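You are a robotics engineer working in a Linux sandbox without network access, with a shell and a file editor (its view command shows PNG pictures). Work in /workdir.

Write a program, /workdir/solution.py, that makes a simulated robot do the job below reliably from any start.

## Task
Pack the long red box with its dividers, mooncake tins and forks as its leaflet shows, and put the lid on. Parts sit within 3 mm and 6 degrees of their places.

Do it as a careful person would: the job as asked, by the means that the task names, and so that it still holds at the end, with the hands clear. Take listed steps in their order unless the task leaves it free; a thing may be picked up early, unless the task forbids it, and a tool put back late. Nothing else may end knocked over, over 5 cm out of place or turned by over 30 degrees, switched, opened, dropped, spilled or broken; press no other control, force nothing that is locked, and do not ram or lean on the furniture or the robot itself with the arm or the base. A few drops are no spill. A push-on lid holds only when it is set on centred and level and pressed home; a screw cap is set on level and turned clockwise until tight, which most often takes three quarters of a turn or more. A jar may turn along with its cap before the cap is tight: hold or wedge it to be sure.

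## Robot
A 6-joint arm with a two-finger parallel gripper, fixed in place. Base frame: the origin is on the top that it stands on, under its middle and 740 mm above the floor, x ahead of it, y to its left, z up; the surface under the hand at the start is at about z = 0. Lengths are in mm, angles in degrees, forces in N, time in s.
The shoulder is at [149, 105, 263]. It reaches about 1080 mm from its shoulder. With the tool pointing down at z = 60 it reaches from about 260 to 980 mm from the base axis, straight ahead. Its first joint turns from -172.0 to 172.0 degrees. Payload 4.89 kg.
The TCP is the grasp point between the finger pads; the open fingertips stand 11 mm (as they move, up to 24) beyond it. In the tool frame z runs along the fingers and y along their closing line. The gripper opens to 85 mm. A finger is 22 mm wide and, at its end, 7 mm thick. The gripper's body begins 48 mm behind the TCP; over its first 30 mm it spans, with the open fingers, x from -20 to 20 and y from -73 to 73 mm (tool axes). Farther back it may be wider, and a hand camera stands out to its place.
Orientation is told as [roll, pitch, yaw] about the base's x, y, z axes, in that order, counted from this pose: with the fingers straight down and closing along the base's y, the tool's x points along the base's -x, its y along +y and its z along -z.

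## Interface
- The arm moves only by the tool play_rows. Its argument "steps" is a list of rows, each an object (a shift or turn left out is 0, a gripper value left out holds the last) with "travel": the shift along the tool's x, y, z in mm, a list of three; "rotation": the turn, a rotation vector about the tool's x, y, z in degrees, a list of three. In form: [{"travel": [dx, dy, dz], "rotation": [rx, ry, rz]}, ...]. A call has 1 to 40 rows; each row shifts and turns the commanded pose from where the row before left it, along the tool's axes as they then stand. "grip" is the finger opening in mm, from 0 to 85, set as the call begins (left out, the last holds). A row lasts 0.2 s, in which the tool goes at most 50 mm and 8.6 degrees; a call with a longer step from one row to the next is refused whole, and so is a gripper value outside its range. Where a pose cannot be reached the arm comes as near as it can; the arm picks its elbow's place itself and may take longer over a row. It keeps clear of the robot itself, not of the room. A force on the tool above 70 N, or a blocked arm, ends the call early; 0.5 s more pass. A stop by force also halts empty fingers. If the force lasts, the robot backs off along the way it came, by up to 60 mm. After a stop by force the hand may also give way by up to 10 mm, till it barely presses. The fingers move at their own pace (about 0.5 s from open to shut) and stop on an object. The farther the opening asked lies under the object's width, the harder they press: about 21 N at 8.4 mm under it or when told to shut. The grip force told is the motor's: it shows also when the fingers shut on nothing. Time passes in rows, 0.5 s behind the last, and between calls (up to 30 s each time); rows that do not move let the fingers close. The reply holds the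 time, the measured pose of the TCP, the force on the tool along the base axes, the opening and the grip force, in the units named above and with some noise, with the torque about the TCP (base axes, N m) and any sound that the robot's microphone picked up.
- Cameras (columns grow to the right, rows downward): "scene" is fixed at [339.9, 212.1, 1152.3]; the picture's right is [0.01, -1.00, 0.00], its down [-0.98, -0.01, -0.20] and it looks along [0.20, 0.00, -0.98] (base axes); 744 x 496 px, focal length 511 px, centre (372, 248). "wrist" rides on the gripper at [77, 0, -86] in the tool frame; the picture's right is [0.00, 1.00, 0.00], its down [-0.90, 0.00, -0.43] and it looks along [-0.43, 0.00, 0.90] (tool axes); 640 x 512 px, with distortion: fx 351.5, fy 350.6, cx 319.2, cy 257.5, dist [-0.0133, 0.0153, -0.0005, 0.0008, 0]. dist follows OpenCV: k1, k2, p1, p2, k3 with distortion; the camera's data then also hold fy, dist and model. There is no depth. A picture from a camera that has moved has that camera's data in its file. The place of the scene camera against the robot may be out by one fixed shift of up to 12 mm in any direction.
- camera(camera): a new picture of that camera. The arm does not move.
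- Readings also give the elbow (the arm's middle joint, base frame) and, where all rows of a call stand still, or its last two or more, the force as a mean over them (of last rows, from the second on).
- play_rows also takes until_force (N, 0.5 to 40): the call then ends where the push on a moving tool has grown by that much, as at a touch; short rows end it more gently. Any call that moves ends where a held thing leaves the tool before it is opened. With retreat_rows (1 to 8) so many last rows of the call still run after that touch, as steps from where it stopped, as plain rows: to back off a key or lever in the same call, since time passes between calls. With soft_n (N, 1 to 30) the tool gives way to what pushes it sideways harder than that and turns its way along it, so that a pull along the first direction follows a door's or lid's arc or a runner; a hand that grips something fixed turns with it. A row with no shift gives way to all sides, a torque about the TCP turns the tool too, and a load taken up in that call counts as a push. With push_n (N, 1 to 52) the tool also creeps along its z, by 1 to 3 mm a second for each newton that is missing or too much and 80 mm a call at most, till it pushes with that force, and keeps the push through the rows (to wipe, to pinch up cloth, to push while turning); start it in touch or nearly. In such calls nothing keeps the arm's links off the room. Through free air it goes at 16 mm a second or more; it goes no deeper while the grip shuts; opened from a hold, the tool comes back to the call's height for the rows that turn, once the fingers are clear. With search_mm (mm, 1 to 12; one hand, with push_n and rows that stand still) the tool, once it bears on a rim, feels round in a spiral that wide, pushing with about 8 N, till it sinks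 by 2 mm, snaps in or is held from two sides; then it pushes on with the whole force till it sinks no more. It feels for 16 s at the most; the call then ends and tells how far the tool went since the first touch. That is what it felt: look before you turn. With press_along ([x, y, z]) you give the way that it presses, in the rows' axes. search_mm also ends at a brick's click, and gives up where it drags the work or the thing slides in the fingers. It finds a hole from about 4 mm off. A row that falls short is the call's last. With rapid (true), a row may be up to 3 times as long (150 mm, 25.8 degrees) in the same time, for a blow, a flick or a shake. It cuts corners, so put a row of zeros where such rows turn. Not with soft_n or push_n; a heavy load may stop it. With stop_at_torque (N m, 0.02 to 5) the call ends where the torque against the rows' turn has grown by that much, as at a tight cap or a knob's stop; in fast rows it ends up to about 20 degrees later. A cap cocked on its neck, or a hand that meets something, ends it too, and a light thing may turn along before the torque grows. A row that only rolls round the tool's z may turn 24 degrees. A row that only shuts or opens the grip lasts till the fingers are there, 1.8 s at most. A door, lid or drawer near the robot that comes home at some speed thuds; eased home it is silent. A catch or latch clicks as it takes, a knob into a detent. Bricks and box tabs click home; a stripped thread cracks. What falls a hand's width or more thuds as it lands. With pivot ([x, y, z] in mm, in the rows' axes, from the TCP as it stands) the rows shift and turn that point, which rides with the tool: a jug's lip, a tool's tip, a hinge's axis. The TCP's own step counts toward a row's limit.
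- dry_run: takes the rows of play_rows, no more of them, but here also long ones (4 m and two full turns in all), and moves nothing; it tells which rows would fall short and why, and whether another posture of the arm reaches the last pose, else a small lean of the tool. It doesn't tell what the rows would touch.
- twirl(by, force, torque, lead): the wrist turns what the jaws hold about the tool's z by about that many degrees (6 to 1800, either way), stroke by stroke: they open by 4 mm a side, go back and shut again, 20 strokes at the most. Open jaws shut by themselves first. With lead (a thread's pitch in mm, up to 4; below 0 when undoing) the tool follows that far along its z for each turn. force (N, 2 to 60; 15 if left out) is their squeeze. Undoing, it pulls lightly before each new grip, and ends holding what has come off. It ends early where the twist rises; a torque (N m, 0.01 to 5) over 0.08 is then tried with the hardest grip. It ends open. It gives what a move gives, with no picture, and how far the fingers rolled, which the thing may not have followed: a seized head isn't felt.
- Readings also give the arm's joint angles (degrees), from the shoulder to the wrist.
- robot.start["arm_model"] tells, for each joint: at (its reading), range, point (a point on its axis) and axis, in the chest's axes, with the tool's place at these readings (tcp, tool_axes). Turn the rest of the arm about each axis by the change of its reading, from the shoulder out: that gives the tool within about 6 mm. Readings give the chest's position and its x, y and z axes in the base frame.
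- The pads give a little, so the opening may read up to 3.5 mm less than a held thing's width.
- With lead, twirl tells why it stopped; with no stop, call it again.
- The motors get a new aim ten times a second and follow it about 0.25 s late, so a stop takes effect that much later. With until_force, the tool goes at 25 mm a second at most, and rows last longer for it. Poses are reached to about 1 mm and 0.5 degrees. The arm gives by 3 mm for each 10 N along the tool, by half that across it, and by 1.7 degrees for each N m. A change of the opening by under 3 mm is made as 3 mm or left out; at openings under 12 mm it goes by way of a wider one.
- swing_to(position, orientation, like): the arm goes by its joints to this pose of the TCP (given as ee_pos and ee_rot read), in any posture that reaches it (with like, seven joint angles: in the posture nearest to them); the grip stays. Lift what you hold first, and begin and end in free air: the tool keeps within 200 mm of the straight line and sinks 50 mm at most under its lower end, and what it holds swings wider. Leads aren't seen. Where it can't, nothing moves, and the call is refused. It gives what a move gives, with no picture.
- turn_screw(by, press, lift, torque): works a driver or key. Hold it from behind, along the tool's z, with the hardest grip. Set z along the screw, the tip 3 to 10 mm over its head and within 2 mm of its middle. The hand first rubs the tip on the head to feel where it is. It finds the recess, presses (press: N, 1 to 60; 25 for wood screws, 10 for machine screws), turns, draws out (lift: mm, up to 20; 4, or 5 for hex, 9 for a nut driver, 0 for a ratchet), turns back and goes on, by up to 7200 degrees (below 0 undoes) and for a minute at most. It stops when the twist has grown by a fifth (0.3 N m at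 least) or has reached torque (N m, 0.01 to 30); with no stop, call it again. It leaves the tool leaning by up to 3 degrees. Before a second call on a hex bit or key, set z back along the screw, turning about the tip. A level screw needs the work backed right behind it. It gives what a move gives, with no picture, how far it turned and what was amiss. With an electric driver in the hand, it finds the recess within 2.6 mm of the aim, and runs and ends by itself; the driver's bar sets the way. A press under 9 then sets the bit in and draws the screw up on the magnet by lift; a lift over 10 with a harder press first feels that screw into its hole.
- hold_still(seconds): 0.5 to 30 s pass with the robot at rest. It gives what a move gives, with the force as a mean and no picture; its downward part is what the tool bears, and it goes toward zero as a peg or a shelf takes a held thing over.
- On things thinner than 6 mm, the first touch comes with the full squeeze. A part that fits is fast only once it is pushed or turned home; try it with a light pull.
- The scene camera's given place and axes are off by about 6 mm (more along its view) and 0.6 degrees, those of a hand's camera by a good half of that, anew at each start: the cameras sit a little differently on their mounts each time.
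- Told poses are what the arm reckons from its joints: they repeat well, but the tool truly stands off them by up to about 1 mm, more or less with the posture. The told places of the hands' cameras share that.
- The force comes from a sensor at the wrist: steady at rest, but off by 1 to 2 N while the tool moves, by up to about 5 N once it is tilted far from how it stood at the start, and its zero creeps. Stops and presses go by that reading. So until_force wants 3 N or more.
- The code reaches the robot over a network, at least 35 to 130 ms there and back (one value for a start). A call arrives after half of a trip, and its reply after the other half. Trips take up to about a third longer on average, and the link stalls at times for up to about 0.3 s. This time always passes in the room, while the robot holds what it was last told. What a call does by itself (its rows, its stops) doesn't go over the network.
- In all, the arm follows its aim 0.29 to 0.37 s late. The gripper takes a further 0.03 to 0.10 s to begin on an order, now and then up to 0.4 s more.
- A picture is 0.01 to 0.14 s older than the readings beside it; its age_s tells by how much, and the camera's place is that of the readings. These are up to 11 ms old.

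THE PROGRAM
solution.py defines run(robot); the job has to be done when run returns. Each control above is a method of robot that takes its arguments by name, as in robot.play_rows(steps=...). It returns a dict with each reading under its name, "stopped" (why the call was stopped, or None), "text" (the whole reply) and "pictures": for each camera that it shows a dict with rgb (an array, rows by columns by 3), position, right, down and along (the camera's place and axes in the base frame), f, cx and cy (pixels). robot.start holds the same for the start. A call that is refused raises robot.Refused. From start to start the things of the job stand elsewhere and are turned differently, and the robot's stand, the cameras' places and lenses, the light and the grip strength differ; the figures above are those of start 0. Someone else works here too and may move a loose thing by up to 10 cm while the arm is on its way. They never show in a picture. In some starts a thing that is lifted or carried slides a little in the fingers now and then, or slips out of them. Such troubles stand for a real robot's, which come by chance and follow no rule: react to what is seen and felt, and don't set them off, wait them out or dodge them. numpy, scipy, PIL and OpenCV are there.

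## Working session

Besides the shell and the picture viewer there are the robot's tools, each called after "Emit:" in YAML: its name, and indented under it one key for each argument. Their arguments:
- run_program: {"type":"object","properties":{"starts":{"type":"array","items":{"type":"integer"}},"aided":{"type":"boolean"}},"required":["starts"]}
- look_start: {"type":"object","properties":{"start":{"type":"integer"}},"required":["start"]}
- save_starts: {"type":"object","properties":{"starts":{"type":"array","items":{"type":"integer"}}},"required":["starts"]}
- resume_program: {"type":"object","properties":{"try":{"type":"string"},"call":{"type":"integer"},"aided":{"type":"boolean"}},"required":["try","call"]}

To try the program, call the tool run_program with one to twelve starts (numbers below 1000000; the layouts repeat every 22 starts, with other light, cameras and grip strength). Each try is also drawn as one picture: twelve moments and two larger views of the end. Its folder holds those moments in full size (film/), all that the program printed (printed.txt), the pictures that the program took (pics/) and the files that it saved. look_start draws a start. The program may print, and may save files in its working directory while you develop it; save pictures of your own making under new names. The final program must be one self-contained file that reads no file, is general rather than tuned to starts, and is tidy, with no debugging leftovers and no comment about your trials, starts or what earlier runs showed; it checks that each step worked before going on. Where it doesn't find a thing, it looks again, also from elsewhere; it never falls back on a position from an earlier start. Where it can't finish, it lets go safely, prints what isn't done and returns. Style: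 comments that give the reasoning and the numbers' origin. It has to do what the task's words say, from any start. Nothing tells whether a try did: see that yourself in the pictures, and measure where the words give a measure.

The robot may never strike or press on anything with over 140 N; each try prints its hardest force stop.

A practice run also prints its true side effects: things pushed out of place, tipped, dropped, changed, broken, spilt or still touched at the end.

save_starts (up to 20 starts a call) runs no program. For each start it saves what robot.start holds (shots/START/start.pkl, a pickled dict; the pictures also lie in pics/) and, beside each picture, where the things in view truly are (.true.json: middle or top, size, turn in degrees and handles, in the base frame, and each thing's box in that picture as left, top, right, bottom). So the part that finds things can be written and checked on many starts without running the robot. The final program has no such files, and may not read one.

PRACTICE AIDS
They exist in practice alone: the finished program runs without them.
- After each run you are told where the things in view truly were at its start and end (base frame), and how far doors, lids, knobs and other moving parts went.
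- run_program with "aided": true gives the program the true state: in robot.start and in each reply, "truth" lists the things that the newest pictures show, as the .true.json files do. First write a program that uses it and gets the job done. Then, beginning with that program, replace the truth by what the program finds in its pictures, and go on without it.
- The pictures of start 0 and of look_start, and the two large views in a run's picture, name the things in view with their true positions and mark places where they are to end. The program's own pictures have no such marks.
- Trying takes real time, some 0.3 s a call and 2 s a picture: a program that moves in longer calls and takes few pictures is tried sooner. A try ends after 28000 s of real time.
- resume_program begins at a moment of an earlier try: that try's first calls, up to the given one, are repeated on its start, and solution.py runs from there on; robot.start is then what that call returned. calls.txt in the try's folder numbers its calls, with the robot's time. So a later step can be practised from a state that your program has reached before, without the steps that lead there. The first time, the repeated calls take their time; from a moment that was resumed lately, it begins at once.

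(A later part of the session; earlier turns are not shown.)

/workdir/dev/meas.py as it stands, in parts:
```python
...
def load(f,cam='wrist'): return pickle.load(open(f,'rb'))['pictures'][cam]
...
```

```bash
cd /workdir; ls; ls dev runs; cat dev/p1_core.py
```

```text
dev
pics
runs
shots
solution.py
start0
dev:
base0.py
base1.py
ex1.py
ex2.py
ex3.py
ex4.py
m1.py
m2.py
m3.py
meas.py
mont.py
p1_core.py
short.py
t1.py

runs:
003_start5
004_start0
005_start0
006_start1
007_start10
007_start12
007_start14
007_start15
007_start16
007_start2
007_start20
007_start21
007_start4
007_start5
007_start6
007_start8
"""Pack the mooncake gift box as its leaflet shows, and put the lid on.

The leaflet's steps: long divider, three short dividers, gold and red tins,
blue and green tins, fork carton, lid.  Every part goes through one cycle:
look at it from close by, grip it, measure how it sits in the fingers, measure
the box, lower the part under a force guard, let go, and measure where it
stands.  A part that is not in its place goes through the cycle again.

Lengths are in mm, angles in degrees, forces in N.  Poses are 4 x 4 matrices in
the robot's base frame, where the table top is z = 0.  A thing's own frame lies
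in the middle of its underside, with x along its length or its lettering.
"""
import itertools

import cv2
import numpy as np
from scipy.ndimage import gaussian_filter1d
from scipy.optimize import least_squares
from scipy.spatial import Delaunay
from scipy.spatial.transform import Rotation


class Trouble(Exception):
    """A step did not work; the caller looks again and retries."""


# --------------------------------------------------------------------------
# Poses
# --------------------------------------------------------------------------

inv = np.linalg.inv
norm = np.linalg.norm


def pose(x=0.0, y=0.0, z=0.0, yaw=0.0, pitch=0.0, roll=0.0):
    result = np.eye(4)
    result[:3, :3] = Rotation.from_euler('xyz', [roll, pitch, yaw], degrees=True).as_matrix()
    result[:3, 3] = x, y, z
    return result


# The tool with its fingers straight down, closing along y.
DOWN = pose(pitch=180)


def apply(frame, points):
    return np.asarray(points, float) @ frame[:3, :3].T + frame[:3, 3]


def shifted(frame, x=0.0, y=0.0, z=0.0):
    """The frame moved along the base axes."""
    result = frame.copy()
    result[..., :3, 3] += x, y, z
    return result


def wrap(angle):
    return (angle + 180) % 360 - 180


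def yaw_of(frame):
    return np.degrees(np.arctan2(frame[1, 0], frame[0, 0]))


def tilt_of(frame):
    return np.degrees(np.arccos(np.clip(frame[2, 2], -1, 1)))


def gap(a, b):
    """Distance and angle between two poses."""
    turn = Rotation.from_matrix(a[:3, :3].T @ b[:3, :3]).magnitude()
    return norm(a[:3, 3] - b[:3, 3]), np.degrees(turn)


def line(a, b, step):
    """Poses from a (left out) to b, at most step mm and step / 6 degrees apart."""
    distance, angle = gap(a, b)
    count = max(1, int(np.ceil(max(distance, 6 * angle) / step)))
    share = np.arange(1, count + 1)[:, None] / count
    turn = Rotation.from_matrix(a[:3, :3].T @ b[:3, :3]).as_rotvec()
    poses = np.tile(np.eye(4), (count, 1, 1))
    poses[:, :3, :3] = a[:3, :3] @ Rotation.from_rotvec(share * turn).as_matrix()
    poses[:, :3, 3] = a[:3, 3] + share * (b[:3, 3] - a[:3, 3])
    return poses


# --------------------------------------------------------------------------
# The arm's geometry
# --------------------------------------------------------------------------

class Kinematics:
    """Closed-form kinematics of the arm in the posture that it starts in.

    Shoulder, elbow and first wrist joint turn about parallel axes, so they form
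    a planar chain; the hand hangs at a fixed offset to the left of that plane.
    """

    # The arm meets itself once the elbow is bent by 160 degrees (dry_run), and
    # below 12 degrees it is so nearly stretched that small steps swing it widely.
    ELBOW = (12, 156)

    def __init__(self, start):
        model = start['arm_model']
        point = np.array(model['point']) + start['chest position']
        left, across = np.array(model['axis'][1]), np.array(model['axis'][5])
        wrist = point[5] + across * ((point[6] - point[5]) @ across)

        def in_plane(a, b):
            return norm(np.cross(point[b] - point[a], left))

        self.origin = point[0]
        self.upper, self.fore = in_plane(1, 3), in_plane(3, 4)
        self.link = norm(wrist - point[5])
        self.offset = (wrist - point[0]) @ left
        self.hand = norm(np.array(model['tcp']) + start['chest position'] - wrist)
        self.limits = np.delete(np.array(model['range']), 2, axis=0) + [3, -3]
        self.limits[2] = self.ELBOW

    @staticmethod
    def plane(q1):
        """Unit vectors ahead in the arm's plane and to the left of it."""
        cos, sin = np.cos(q1), np.sin(q1)
        return np.stack([cos, sin, 0 * q1], -1), np.stack([-sin, cos, 0 * q1], -1)

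    def joints(self, tools):
        """Joint angles for an array of tool poses; NaN where out of reach."""
        axis_x, axis_z = tools[:, :3, 0], tools[:, :3, 2]
        wrist = tools[:, :3, 3] - self.hand * axis_z - self.origin
        with np.errstate(invalid='ignore'):
            q1 = (np.arctan2(wrist[:, 1], wrist[:, 0])
                  - np.arcsin(self.offset / norm(wrist[:, :2], axis=1)))
            ahead, left = self.plane(q1)
            link = np.cross(axis_z, left)
            link /= norm(link, axis=1)[:, None]
            end = wrist - self.link * link
            reach, rise = (end * ahead).sum(1), end[:, 2]
            q3 = np.arccos((reach ** 2 + rise ** 2 - self.upper ** 2 - self.fore ** 2)
                           / (2 * self.upper * self.fore))
            q2 = np.arctan2(reach, rise) - np.arctan2(self.fore * np.sin(q3),
                                                      self.upper + self.fore * np.cos(q3))
            q4 = q2 + q3 + np.arctan2(link[:, 2], (link * ahead).sum(1))
            q5 = np.arccos((axis_z * left).sum(1))
            q6 = np.arctan2(-(axis_x * np.cross(axis_z, link)).sum(1), -(axis_x * link).sum(1))
            q = np.degrees(np.stack([q1, q2, q3, q4, q5, q6], 1))
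            # 90 mm keeps the wrist housing in front of the base column.
            good = ((q >= self.limits[:, 0]) & (q <= self.limits[:, 1])).all(1) & (reach > 90)
        q[~good] = np.nan
        return q

    def chain(self, q):
        """Elbow, forearm's end, wrist link's direction and the plane's left."""
        q = np.radians(q)
        ahead, left = self.plane(q[:, 0])

        def along(angle):
            return ahead * np.sin(angle)[:, None] + np.outer(np.cos(angle), [0, 0, 1])

        elbow = self.origin + self.upper * along(q[:, 1])
        end = elbow + self.fore * along(q[:, 1] + q[:, 2])
        return elbow, end, along(np.pi / 2 + q[:, 1] + q[:, 2] - q[:, 3]), left

    def tools(self, q):
        """Tool poses for an array of joint angles."""
        _, end, link, left = self.chain(q)
        q5, q6 = np.radians(q[:, 4:5]), np.radians(q[:, 5:6])
        axis_z = left * np.cos(q5) + np.cross(left, link) * np.sin(q5)
        axis_x = -link * np.cos(q6) - np.cross(axis_z, link) * np.sin(q6)
        tcp = end + self.offset * left + self.link * link + self.hand * axis_z
        poses = np.tile(np.eye(4), (len(q), 1, 1))
        poses[:, :3] = np.stack([axis_x, np.cross(axis_z, axis_x), axis_z, tcp], 2)
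        return poses

    def radius(self, point):
        return norm(np.asarray(point)[:2] - self.origin[:2])


def fingertip(opening):
    """How far the fingertips stand beyond the TCP.

    Each finger swings on a 57.5 mm link, which gives the 11 mm told for the
    open hand and the 24 mm at which shut fingers touch the table.
    """
    return np.sqrt(57.5 ** 2 - (opening / 2 - 5.5) ** 2) - 33


def hand_spheres(opening):
    """The hand as spheres (x, y, z, radius) in the tool frame.

    The fingers are traced closely, as they work next to other things.  The
    rest is measured in scene pictures and has about 5 mm to spare.
    """
    half, tip = opening / 2, fingertip(opening)
    knee = np.array([56 + opening * 0.07, -64 - opening * 0.28])
    knuckle = np.array([half + 25, tip - 51])
    outline = [(half + 1, tip - 1, 1), (half + 6, tip - 1, 1), (half + 7, tip - 9, 4),
               (half + 9, tip - 20, 6), (half + 15, tip - 36, 8), (*knuckle, 9),
               (*(knuckle + knee) / 2, 9), (*knee, 10)]
    fingers = [(x * (11 - min(radius, 4)), side * y, z, radius)
               for y, z, radius in outline for side in (-1, 1) for x in (-1, 0, 1)]
    body = [(0, 0, z, 44) for z in (-100, -135, -170, -205)]
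    return np.array(fingers + body + [(0, 0, -242, 58), (83, 0, -97, 27), (55, 0, -108, 16),
                                      (-44, 0, -100, 32)], float)


class Solid:
    """An obstacle: a block, or a cylinder about its z, that stands on its frame."""

    def __init__(self, frame, size, is_round=False):
        self.into = inv(frame)
        self.half = np.array(size, float) / 2
        self.is_round = is_round

    def distance(self, points):
        local = np.abs(apply(self.into, points) - [0, 0, self.half[2]])
        if self.is_round:
            out = np.stack([norm(local[..., :2], axis=-1), local[..., 2]], -1) - self.half[1:]
        else:
            out = local - self.half
        return norm(np.maximum(out, 0), axis=-1) + np.minimum(out.max(-1), 0)


# The table, and the robot's own plate, base column and mast as the scene camera shows them.
FIXED_SOLIDS = [Solid(pose(z=-100), (4000, 4000, 100)),
                Solid(pose(28, -38, 60), (275, 355, 45)),
                Solid(pose(60, 0, 100), (160, 160, 240), True),
                Solid(pose(-90, -160, 100), (90, 90, 1200), True)]


def clearance(kin, tools, opening, solids, load=None):
    """Least distance from the arm, hand and load to the solids, for each tool pose.

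    It is minus infinity for a pose out of reach.  load holds points of a carried
    thing in the tool frame.
    """
    q = kin.joints(tools)
    reachable = ~np.isnan(q[:, 0])
    result = np.full(len(tools), -np.inf)
    if not reachable.any():
        return result
    tools = tools[reachable]
    spheres = hand_spheres(opening)
    if load is not None:
        spheres = np.vstack([spheres, np.column_stack([load, np.zeros(len(load))])])
    hand = spheres[:, :3] @ tools[:, :3, :3].transpose(0, 2, 1) + tools[:, None, :3, 3]
    elbow, end, _, left = kin.chain(q[reachable])
    # The forearm and the two wrist housings are about 45 mm in radius; 58 leaves a margin.
    links = np.stack([end + (elbow - end) * share for share in (0, 0.2, 0.4, 0.6, 0.8)]
                     + [end + left * side for side in (-20, 65, kin.offset)], 1)
    least = np.min([(solid.distance(hand) - spheres[:, 3]).min(1)
                    for solid in FIXED_SOLIDS + solids], 0)
    for solid in FIXED_SOLIDS[:1] + solids:
        least = np.minimum(least, solid.distance(links).min(1) - 58)
    # The upper arm (radius 62) runs beside the plane, on the same side as the hand.
    upper = (elbow - kin.origin)[:, None]
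    away = hand - (kin.origin + kin.offset * left)[:, None]
    share = np.clip((away * upper).sum(2, keepdims=True) / kin.upper ** 2, 0, 1)
    own = (norm(away - share * upper, axis=2) - spheres[:, 3]).min(1) - 62
    result[reachable] = np.minimum(least, own)
    return result


# --------------------------------------------------------------------------
# Moving
# --------------------------------------------------------------------------

class Arm:
    """Moves the tool.  Rows always start from the measured pose, so errors don't add up."""

    FAST = 45           # mm a row; the limits are 50 mm and 8.6 degrees
    TOUCH = 6.0         # N; the moving sensor's noise reaches 4 N
    MARGIN = 12         # mm kept from everything while travelling

    def __init__(self, robot):
        self.robot = robot
        self.kin = Kinematics(robot.start)
        self.read(robot.start)

    def read(self, reply):
        self.reply = reply
        self.tool = pose(*reply['ee_pos'], *reply['ee_rot'][::-1]) @ DOWN
        self.opening = reply['opening']
        self.force = np.array(reply.get('mean force', reply['wrist_force']))

    def play(self, poses, rest=2, **options):
        """Runs through the poses and rests; tells whether the call was stopped early.

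        Two still rows let the lagging arm settle, which pictures need.
        """
        rows, last = [], self.tool
        for target in poses:
            step = inv(last) @ target
            rows.append({'travel': step[:3, 3].tolist(),
                         'rotation': Rotation.from_matrix(step[:3, :3]).as_rotvec(degrees=True).tolist()})
            last = target
        rows += [{'travel': [0, 0, 0]}] * rest
        for first in range(0, len(rows), 40):
            self.read(self.robot.play_rows(steps=rows[first:first + 40], **options))
            if self.reply['stopped']:
                return True
        return False

    def grip(self, opening):
        self.play([], rest=3, grip=float(opening))

    def move(self, goal, step=15):
        """A straight move through free air."""
        if self.play(line(self.tool, goal, step)) or gap(self.tool, goal)[0] > 6:
            raise Trouble(f"a move ended early: {self.reply['stopped'] or 'out of reach'}")

    def settle(self, goal):
        """Moves to the goal and takes out the millimetre that a move may miss by."""
        for _ in range(4):
            distance, angle = gap(self.tool, goal)
            if distance < 0.3 and angle < 0.17:
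                break
            self.move(goal, 10)

    def feel(self, goal, step, limit=TOUCH):
        """Moves straight until something pushes back; tells whether it got to the goal.

        The force stop also trips on noise.  That happens anywhere, whereas a real
        obstacle stops the tool twice at the same place.
        """
        stopped_at = None
        while self.play(line(self.tool, goal, step), until_force=limit):
            if 'as much as was asked' not in self.reply['stopped']:
                raise Trouble(f"a guarded move ended: {self.reply['stopped']}")
            if gap(self.tool, goal)[0] < 2.5:
                break
            if stopped_at is not None and gap(self.tool, stopped_at)[0] < 1.5:
                return False
            stopped_at = self.tool
        return True

    def raised(self, tool, height):
        """The pose lifted to that height, and drawn in or out as far as reach requires."""
        out = tool[:2, 3] - self.kin.origin[:2]
        lift = max(0, height - tool[2, 3])
        for share in (0, 0.3, -0.3, 0.7, -0.7, 1.2):
            lifted = shifted(tool, *(-share * lift * out / norm(out)), lift)
            if not np.isnan(self.kin.joints(lifted[None])).any():
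                return lifted
        return None

    def crossing(self, a, b):
        """Poses from a to b by the joints, which keeps clear of the wrist's end stops."""
        ends = self.kin.joints(np.array([a, b]))
        for count in itertools.count(1):
            share = np.linspace(0, 1, count + 1)[:, None]
            poses = self.kin.tools(ends[0] + share * (ends[1] - ends[0]))
            sag = a[2, 3] + share[:, 0] * (b[2, 3] - a[2, 3]) - poses[:, 2, 3]
            poses[:, 2, 3] += np.maximum(sag, 0)
            steps = np.array([gap(p, n) for p, n in zip(poses, poses[1:])])
            if (steps.max(0) < [self.FAST, 8]).all():
                return poses[1:]

    def route(self, goal, solids, load=None):
        """The lowest clear way up, across and down to the goal, or None.

        Low is best: a thing that slips out then has the least way to fall.
        """
        start = self.tool
        opening = max(self.opening, 0)
        ends = clearance(self.kin, np.array([start, goal]), opening, solids, load)
        # Where an end lies closer to something than the margin, the way only must not get worse.
        need = np.clip(ends - 1, 0, self.MARGIN)
        for height in np.arange(min(start[2, 3], goal[2, 3]), 520, 20):
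            a, b = self.raised(start, height), self.raised(goal, height)
            if a is None or b is None:
                continue
            legs = [line(start, a, 25), self.crossing(a, b), line(b, goal, 25)]
            between = np.concatenate([line(p, n, 15) for p, n in zip([a, *legs[1]], legs[1])])
            checks = zip((legs[0], between, legs[2]), (need[0], need.min(), need[1]))
            if all(clearance(self.kin, leg, opening, solids, load).min() >= least
                   for leg, least in checks):
                # Each leg's last pose is repeated, as the lagging arm would cut the corner.
                return [p for leg, (p0, p1) in zip(legs, ((start, a), (a, b), (b, goal)))
                        if max(gap(p0, p1)) > 0.05 for p in (*leg, leg[-1])]
        return None

    def travel(self, goal, solids, load=None):
        way = self.route(goal, solids, load)
        if way is None:
            raise Trouble('there is no clear way for the arm')
        if self.play(way, rest=1) or gap(self.tool, goal)[0] > 10:
            raise Trouble(f"a move ended early: {self.reply['stopped'] or 'out of reach'}")
```

```bash
cd /workdir; cat dev/ex4.py; cat dev/meas.py; cat dev/mont.py
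```

```text
import pickle
CAM=None
def view_pose(arm,target,dist,solids):
    c=[(l,y) for l in (0,-15,-30,-45) for y in range(0,360,15)]
    sight=np.array([-np.sin(np.radians(14)),0,np.cos(np.radians(14))])
    spot=np.array([77,0,-86])+dist*sight
    P=np.array([pose(*target,y,-l)@DOWN@pose(*-spot) for l,y in c])
    cl=clearance(arm.kin,P,85,solids); q=arm.kin.joints(P); q0=arm.kin.joints(arm.tool[None])[0]
    cost=np.array([abs(l) for l,y in c])*3+np.nan_to_num(abs(q[:,5]-q0[5])*.2+abs(q[:,5])*.1)+1e4*(cl<15)
    return P[cost.argmin()]
def run(robot):
    arm=Arm(robot); T={}
    for t in robot.start['truth']: T.setdefault(t['name'],[]).append(t)
    F=lambda t: pose(*t['centre'][:2],0,t['yaw'])
    B=F(T['long red box'][0]); L=F(T['long red lid'][0])
    if (inv(L)@B)[1,3]>0: L=L@pose(yaw=180)
    solids=[Solid(L@pose(0,250),(620,220,265)),Solid(pose(),(3000,3000,100))]
    out=[]
    def shot(name,cam='wrist'):
        r=robot.camera(camera=cam); out.append(dict(name=name,pic=r['pictures'][cam],reading={k:v for k,v in arm.reply.items() if k not in('pictures','truth')},truth=r['truth']))
    tins=[t for k,v in T.items() if 'tin' in k for t in v]
    tins.sort(key=lambda t:arm.kin.radius(t['centre']))
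    H=T['long gold divider'][0]
    def go(p,name):
        try: arm.travel(p,solids); arm.play([],rest=1); shot(name)
        except Trouble as e: print('TROUBLE',name,e)
    for name,p in (('o_hold',H['centre'][:2]),('o_lid',apply(L,[0,100,0])[:2]),('o_box',B[:2,3]),('o_t0',np.mean([t['centre'][:2] for t in tins[:4]],0)),('o_t1',np.mean([t['centre'][:2] for t in tins[4:]],0))):
        go(view_pose(arm,[*p,0],500,solids),name)
    for t in (tins[-1],tins[-3],tins[0]): go(view_pose(arm,[*t['centre'][:2],42],200,solids),'tin')
    P=np.array([B@pose(0,0,190,y)@DOWN for y in (0,90,180,270)]); q=arm.kin.joints(P)[:,5]
    for k in np.argsort(q):
        if not np.isnan(q[k]): go(P[k],'cal')
    go(view_pose(arm,[*H['centre'][:2],20],260,solids),'hold')
    go(view_pose(arm,[*T['fork carton'][0]['centre'][:2],38],220,solids),'carton')
    go(view_pose(arm,[*L[:2,3],40],260,solids),'lid')
    pickle.dump(dict(start=robot.start,shots=out),open('data.pkl','wb'))
import numpy as np, cv2, pickle, itertools
from scipy.spatial.transform import Rotation as Rot
from scipy.optimize import least_squares
from scipy.ndimage import map_coordinates, gaussian_filter1d
def Rz(a): return Rot.from_euler('z',a,degrees=True).as_matrix()
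def load(f,cam='wrist'): return pickle.load(open(f,'rb'))['pictures'][cam]
def cam(p,he):
    R=Rot.from_matrix(np.column_stack([p['right'],p['down'],p['along']])).as_matrix()
    return p['position']+R@he[:3], R@Rot.from_rotvec(he[3:6],degrees=True).as_matrix()
def proj(p,he,P):
    o,R=cam(p,he); c=(P-o)@R; x,y=c[...,0]/c[...,2],c[...,1]/c[...,2]
    k1,k2,p1,p2,k3=p.get('dist',[0]*5); r=x*x+y*y; s=1+k1*r+k2*r*r
    g=1+(he[6] if len(he)>6 else 0); dx,dy=(he[7],he[8]) if len(he)>8 else (0,0)
    return np.stack([g*p['f']*(x*s+2*p1*x*y+p2*(r+2*x*x))+p['cx']+dx,g*p.get('fy',p['f'])*(y*s+p1*(r+2*y*y)+2*p2*x*y)+p['cy']+dy],-1)
def ortho(p,he,c,yaw,z,w,h,res):
    u,v=np.meshgrid((np.arange(int(w/res))+.5)*res-w/2,h/2-(np.arange(int(h/res))+.5)*res)
    P=np.stack([u,v,0*u],-1)@Rz(yaw).T+[c[0],c[1],z]
    q=proj(p,he,P).astype(np.float32)
    return cv2.remap(p['rgb'],q[...,0],q[...,1],cv2.INTER_CUBIC)
def hits(o,P,lo,hi):
    d=P-o; t1=(lo-o)/d; t2=(hi-o)/d
    return np.minimum(t1,t2).max(1)<np.maximum(t1,t2).min(1)
def sil(blocks,o,step=4):
    out=[]
    for b,(lo,hi) in enumerate(blocks):
        for ax in range(3):
            i,j=[k for k in range(3) if k!=ax]
            for si,sj in itertools.product((0,1),repeat=2):
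                fi=o[i]>hi[i] if si else o[i]<lo[i]; fj=o[j]>hi[j] if sj else o[j]<lo[j]
                if fi==fj: continue
                n=int((hi[ax]-lo[ax]-4)/step)+1
                W=np.zeros((n,3)); W[:,ax]=(np.linspace(lo[ax]+3,hi[ax]-3,n)-lo[ax])/(hi[ax]-lo[ax]); W[:,i]=si; W[:,j]=sj
                P=lo+W*(hi-lo); ok=np.ones(n,bool)
                for b2,(l2,h2) in enumerate(blocks):
                    if b2!=b: ok&=~hits(o,P,l2-.7,h2+.7)
                for w in W[ok]: out.append((b,ax,*w))
    return np.array(out)
def measure(p,he,P,T,Cn,rng,feat):
    q=proj(p,he,P); t=proj(p,he,P+T)-q; t/=np.linalg.norm(t,axis=1)[:,None]; n=t[:,::-1]*[1,-1]
    n*=np.sign(((q-proj(p,he,Cn))*n).sum(1))[:,None]
    s=np.arange(-rng-3,rng+3.01,.25); img=p['rgb'].astype(float)
    f=img@feat
    pr=np.mean([map_coordinates(f,(q[:,None]+n[:,None]*s[:,None]+k*t[:,None])[...,::-1].transpose(2,0,1),order=1,mode='nearest') for k in (-2,-1,0,1,2)],0)
    g=gaussian_filter1d(pr,3,axis=1,order=1)[:,12:-12]*4; s=s[12:-12]
    k=np.clip(g.argmax(1),1,len(s)-2); r=np.arange(len(k))
    a,b,c=g[r,k-1],g[r,k],g[r,k+1]
    off=s[k]+.25*np.clip(.5*(a-c)/(a-2*b+c-1e-9),-1,1)
    ok=(b>7)&(q[:,0]>8)&(q[:,0]<632)&(q[:,1]>8)&(q[:,1]<504)&~((q[:,1]>305)&(abs(q[:,0]-315)>115))&(abs(off)<rng-.3)
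    return q+n*off[:,None],n,ok
def bundle(pics,x0,model,free,feat,sig,show=True):
    x=np.array(x0,float)
    for rng in (14,8,4,2.5,2.5):
        obs=[]
        def pts(x,S):
            bl,c,yaw=model(x); lo=np.array([b[0] for b in bl])[S[:,0].astype(int)]; hi=np.array([b[1] for b in bl])[S[:,0].astype(int)]
            M=Rz(yaw); return (lo+S[:,2:]*(hi-lo))@M.T+c, np.eye(3)[S[:,1].astype(int)]@M.T, (lo+np.where(np.eye(3)[S[:,1].astype(int)]>0,S[:,2:],.5)*(hi-lo))@M.T+c
        for p in pics:
            bl,c,yaw=model(x); o=(cam(p,x[:9])[0]-c)@Rz(yaw); S=sil(bl,o)
            P,T,C=pts(x,S); q,n,ok=measure(p,x[:9],P,T,C,rng,np.array(feat))
            obs.append((p,S[ok],q[ok],n[ok]))
        def res(y,sep=False):
            z=x.copy(); z[free]=y
            r=[((proj(p,z[:9],pts(z,S)[0])-q)*n).sum(1) for p,S,q,n in obs]
            return r if sep else np.concatenate(r+[(z-x0)[free]/np.array(sig)[free]*.3])
        s=least_squares(res,x[free],loss='soft_l1' if rng>3 else 'cauchy',f_scale=.4); x[free]=s.x
    if show: print('n,median,mad',[(len(r),round(np.median(r),2),round(np.median(abs(r)),2)) for r in res(s.x,True)])
    return x
A=np.array
import sys,cv2,numpy as np
# usage: mont.py out cols scale files...
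out,cols,sc=sys.argv[1],int(sys.argv[2]),float(sys.argv[3])
ims=[]
for f in sys.argv[4:]:
    rot=f.endswith('@'); f=f.rstrip('@')
    im=cv2.imread(f)
    if rot: im=im[::-1,::-1].copy()
    im=cv2.resize(im,None,fx=sc,fy=sc,interpolation=cv2.INTER_CUBIC if sc>1 else cv2.INTER_AREA)
    cv2.putText(im,f.split('/')[-1][:24],(3,14),0,.5,(255,255,0),1); ims.append(im)
h=max(i.shape[0] for i in ims);w=max(i.shape[1] for i in ims)
ims=[np.pad(i,((0,h-i.shape[0]),(0,w-i.shape[1]),(0,0))) for i in ims]
while len(ims)%cols: ims.append(np.zeros((h,w,3),np.uint8))
cv2.imwrite(out,np.vstack([np.hstack(ims[k:k+cols]) for k in range(0,len(ims),cols)]))
```

View /workdir/start0/pics/000_scene.png

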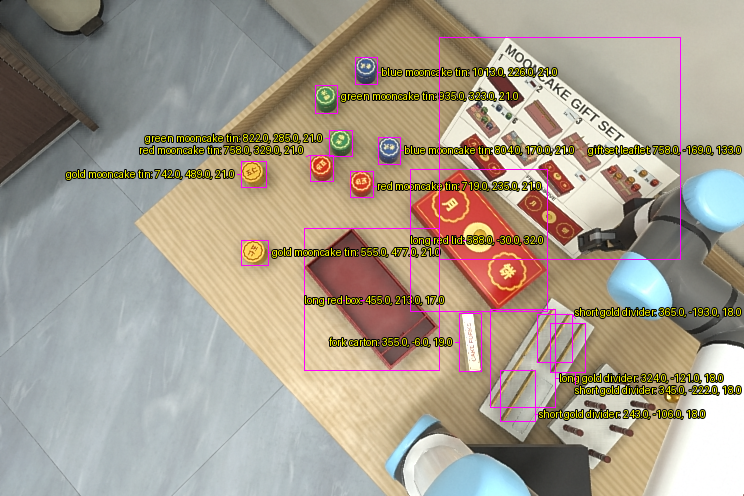

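```bash
cd /workdir; cat > dev/d1.py <<'E'
import pickle,sys,cv2,numpy as np
s=sys.argv[1]
d=pickle.load(open(f'runs/007_start{s}/data.pkl','rb'))
ims=[('scene',cv2.resize(d['start']['pictures']['scene']['rgb'],(640,427)))]+[('w0',d['start']['pictures']['wrist']['rgb'])]+[(x['name'],x['pic']['rgb']) for x in d['shots']]
out=[]
for n,im in ims:
    im=np.pad(im,((0,512-im.shape[0]),(0,0),(0,0)))[...,::-1].copy(); im=cv2.resize(im,(480,384),interpolation=cv2.INTER_AREA); cv2.putText(im,n,(3,14),0,.5,(255,255,0),1); out.append(im)
while len(out)%4: out.append(out[0]*0)
cv2.imwrite('/tmp/m.png',np.vstack([np.hstack(out[k:k+4]) for k in range(0,len(out),4)]))
E
python dev/d1.py 4; python -c "
import pickle
d=pickle.load(open('runs/007_start4/data.pkl','rb'))
for t in d['start']['truth']: print(t)
print(d['start'].keys()); print({k:v for k,v in d['shots'][0]['pic'].items() if k!='rgb'})"
```

```text
{'name': 'long red box', 'centre': [396.0, -155.0, 17.0], 'size': [302.0, 145.0, 34.0], 'yaw': 7.0, 'tilt': 0, 'foot_top_z': [0.0, 34.0]}
{'name': 'long gold divider', 'centre': [190.0, -375.0, 18.0], 'size': [254.0, 3.0, 26.0], 'yaw': -87.0, 'tilt': 0, 'foot_top_z': [5.0, 31.0]}
{'name': 'short gold divider', 'centre': [152.0, -302.0, 18.0], 'size': [128.0, 3.0, 26.0], 'yaw': -87.0, 'tilt': 0, 'foot_top_z': [5.0, 31.0]}
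{'name': 'short gold divider', 'centre': [158.0, -452.0, 18.0], 'size': [128.0, 3.0, 26.0], 'yaw': -87.0, 'tilt': 0, 'foot_top_z': [5.0, 31.0]}
{'name': 'short gold divider', 'centre': [123.0, -453.0, 18.0], 'size': [128.0, 3.0, 26.0], 'yaw': -87.0, 'tilt': 0, 'foot_top_z': [5.0, 31.0]}
{'name': 'fork carton', 'centre': [45.0, -398.0, 19.0], 'size': [24.0, 122.0, 38.0], 'yaw': -9.0, 'tilt': 0, 'foot_top_z': [0.0, 38.0]}
{'name': 'red mooncake tin', 'centre': [665.0, -465.0, 21.0], 'size': [51.0, 51.0, 42.0], 'yaw': -116.0, 'tilt': 0, 'foot_top_z': [0.0, 42.0]}
{'name': 'red mooncake tin', 'centre': [648.0, -237.0, 21.0], 'size': [51.0, 51.0, 42.0], 'yaw': 2.0, 'tilt': 0, 'foot_top_z': [0.0, 42.0]}
{'name': 'gold mooncake tin', 'centre': [743.0, -71.0, 21.0], 'size': [51.0, 51.0, 42.0], 'yaw': -147.0, 'tilt': 0, 'foot_top_z': [0.0, 42.0]}
{'name': 'gold mooncake tin', 'centre': [789.0, -369.0, 21.0], 'size': [51.0, 51.0, 42.0], 'yaw': -41.0, 'tilt': 0, 'foot_top_z': [0.0, 42.0]}
{'name': 'green mooncake tin', 'centre': [514.0, -316.0, 21.0], 'size': [51.0, 51.0, 42.0], 'yaw': -114.0, 'tilt': 0, 'foot_top_z': [0.0, 42.0]}
{'name': 'green mooncake tin', 'centre': [757.0, -459.0, 21.0], 'size': [51.0, 51.0, 42.0], 'yaw': 61.0, 'tilt': 0, 'foot_top_z': [0.0, 42.0]}
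{'name': 'blue mooncake tin', 'centre': [939.0, -368.0, 21.0], 'size': [51.0, 51.0, 42.0], 'yaw': -101.0, 'tilt': 0, 'foot_top_z': [0.0, 42.0]}
{'name': 'blue mooncake tin', 'centre': [699.0, -580.0, 21.0], 'size': [51.0, 51.0, 42.0], 'yaw': -2.0, 'tilt': 0, 'foot_top_z': [0.0, 42.0]}
{'name': 'long red lid', 'centre': [398.0, -449.0, 32.0], 'size': [302.0, 145.0, 64.0], 'yaw': 177.0, 'tilt': 0, 'foot_top_z': [0.0, 64.0]}
{'name': 'divider holder', 'centre': [148.0, -377.0, 7.0], 'size': [112.0, 300.0, 13.0], 'yaw': -177.0, 'tilt': 0, 'foot_top_z': [0.0, 13.0]}
dict_keys(['stopped', 'text', 'time_s', 'ee_pos', 'ee_rot', 'wrist_force', 'torque', 'opening', 'grip_force', 'joint angles', 'elbow', 'chest position', 'chest axes', 'truth', 'pictures', 'arm_model'])
{'position': array([  69.4, -375.5,  485.1]), 'right': array([ 1.4e-03,  1.0e+00, -1.0e-04]), 'down': array([ 0.9019, -0.0012,  0.4319]), 'along': array([ 4.319e-01, -7.000e-04, -9.019e-01]), 'f': 351.5, 'cx': 319.2, 'cy': 257.5, 'fy': 350.6, 'dist': array([-0.0133,  0.0153, -0.0005,  0.0008,  0.    ]), 'model': 'radial', 'age_s': 0.023}
```

View /tmp/m.png

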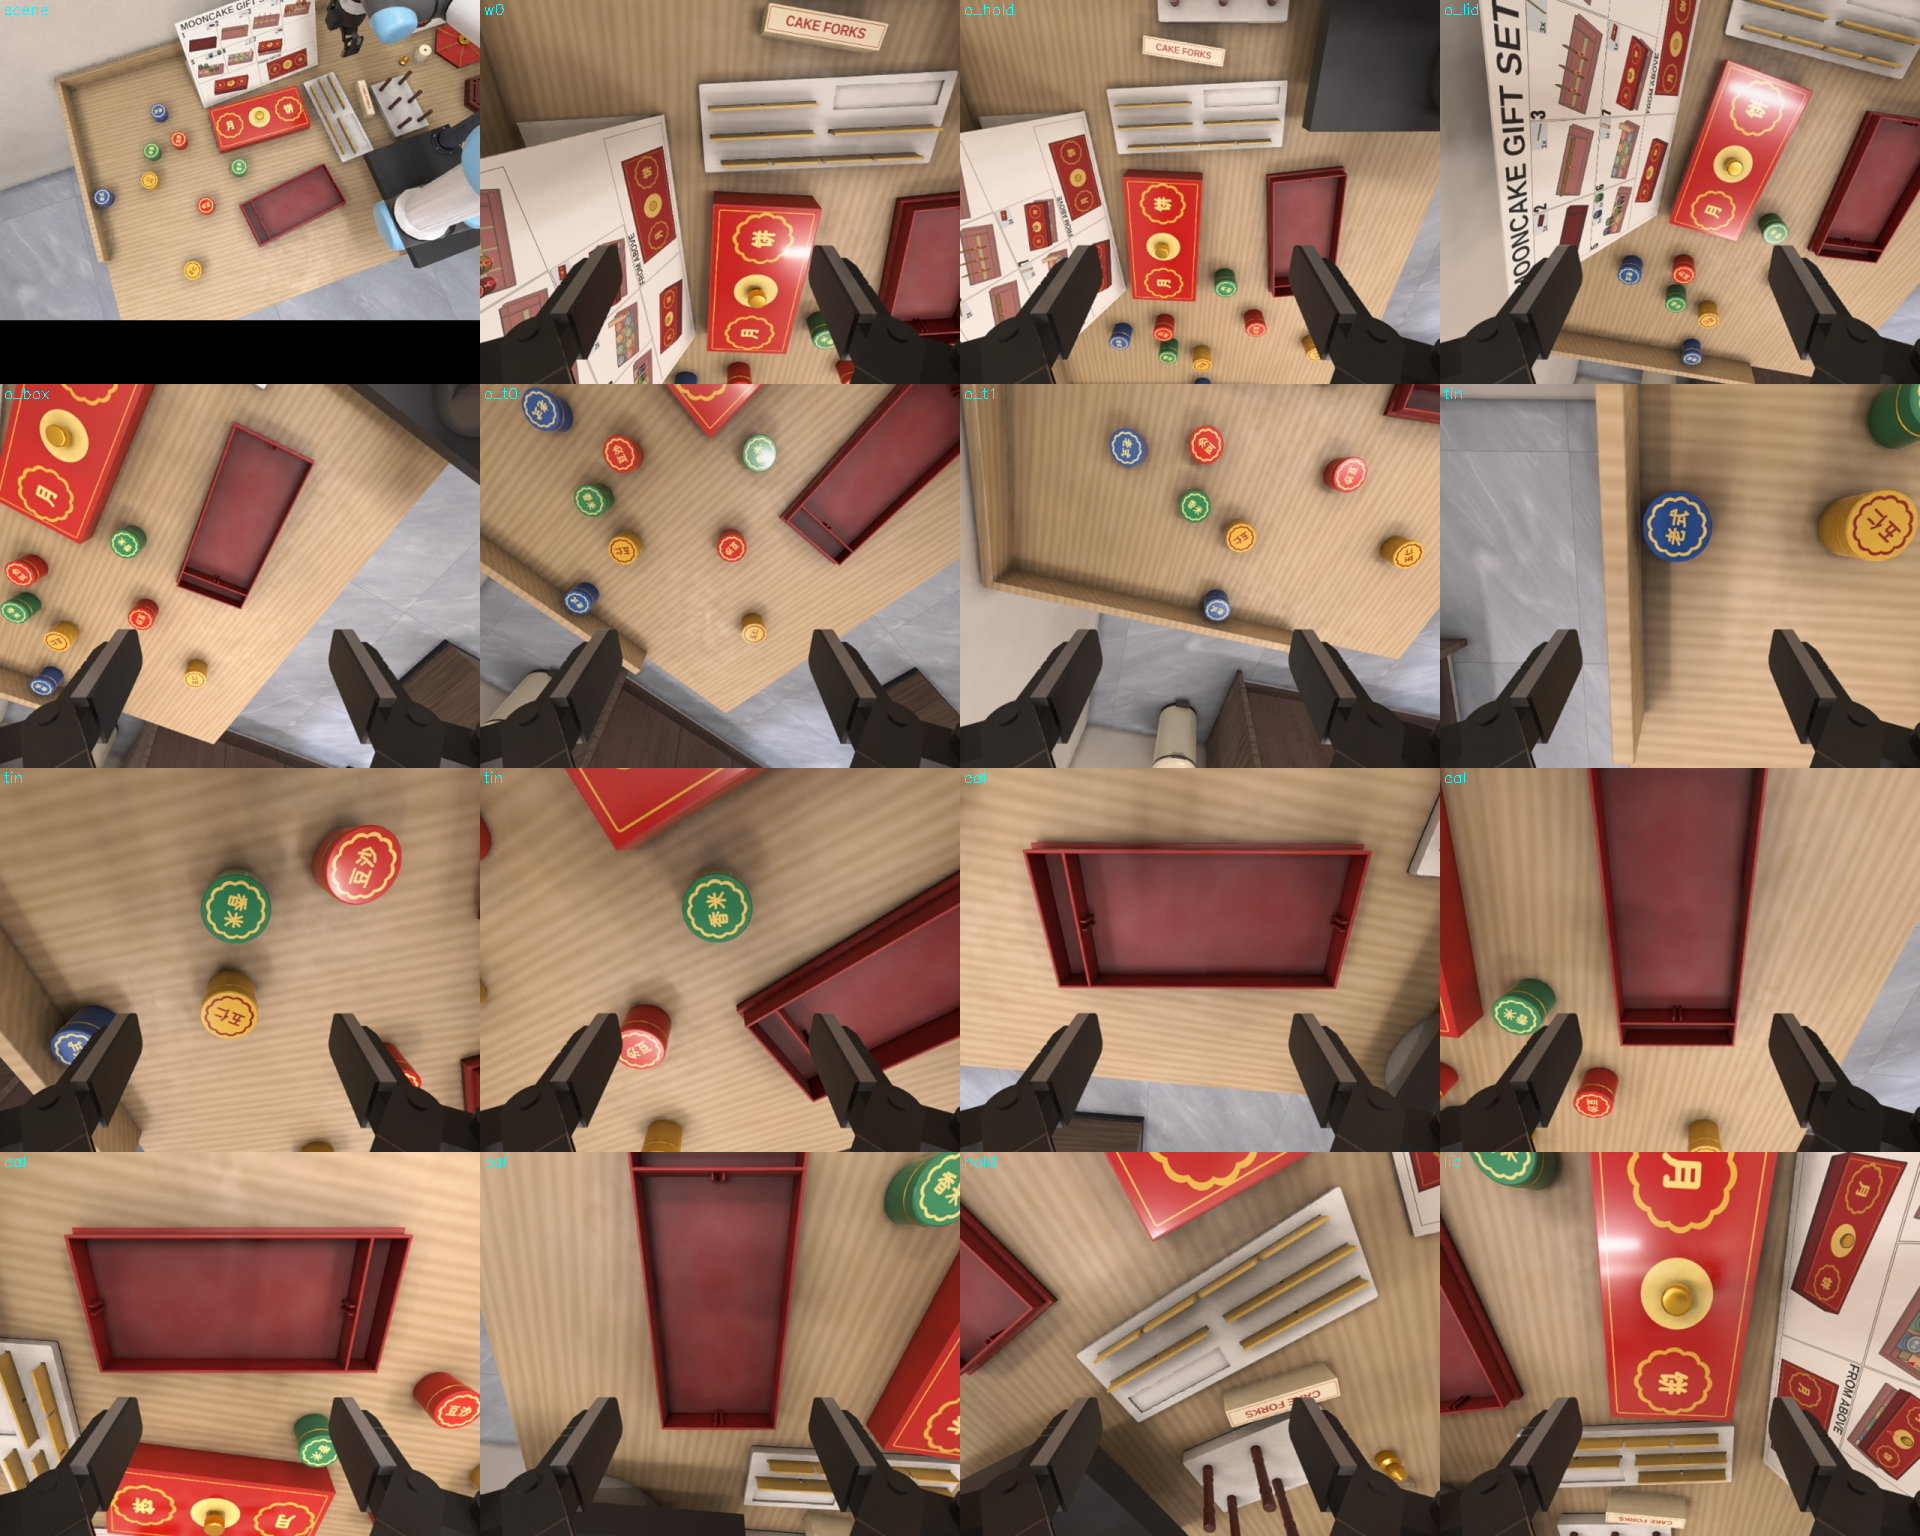

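```bash
cd /workdir; cat > dev/d2.py <<'E'
import pickle,sys,cv2,numpy as np
names=sys.argv[1].split(','); starts=sys.argv[2:]
out=[]
for s in starts:
  d=pickle.load(open(f'runs/007_start{s}/data.pkl','rb'))
  for n in names:
    k=0
    if n[-1].isdigit() and not n.startswith('o_'): n,k=n[:-1],int(n[-1])
    c=[x['pic']['rgb'] for x in d['shots'] if x['name']==n]
    im=c[k] if len(c)>k else np.zeros((512,640,3),np.uint8)
    im=im[...,::-1].copy(); im=cv2.resize(im,(384,307),interpolation=cv2.INTER_AREA); cv2.putText(im,s+n,(3,14),0,.5,(255,255,0),1); out.append(im)
while len(out)%5: out.append(out[0]*0)
cv2.imwrite('/tmp/m.png',np.vstack([np.hstack(out[k:k+5]) for k in range(0,len(out),5)]))
E
python dev/d2.py o_hold,cal0,hold 5 6 8 10 12 14 16 20 21 4
```

```text
(no output)
```

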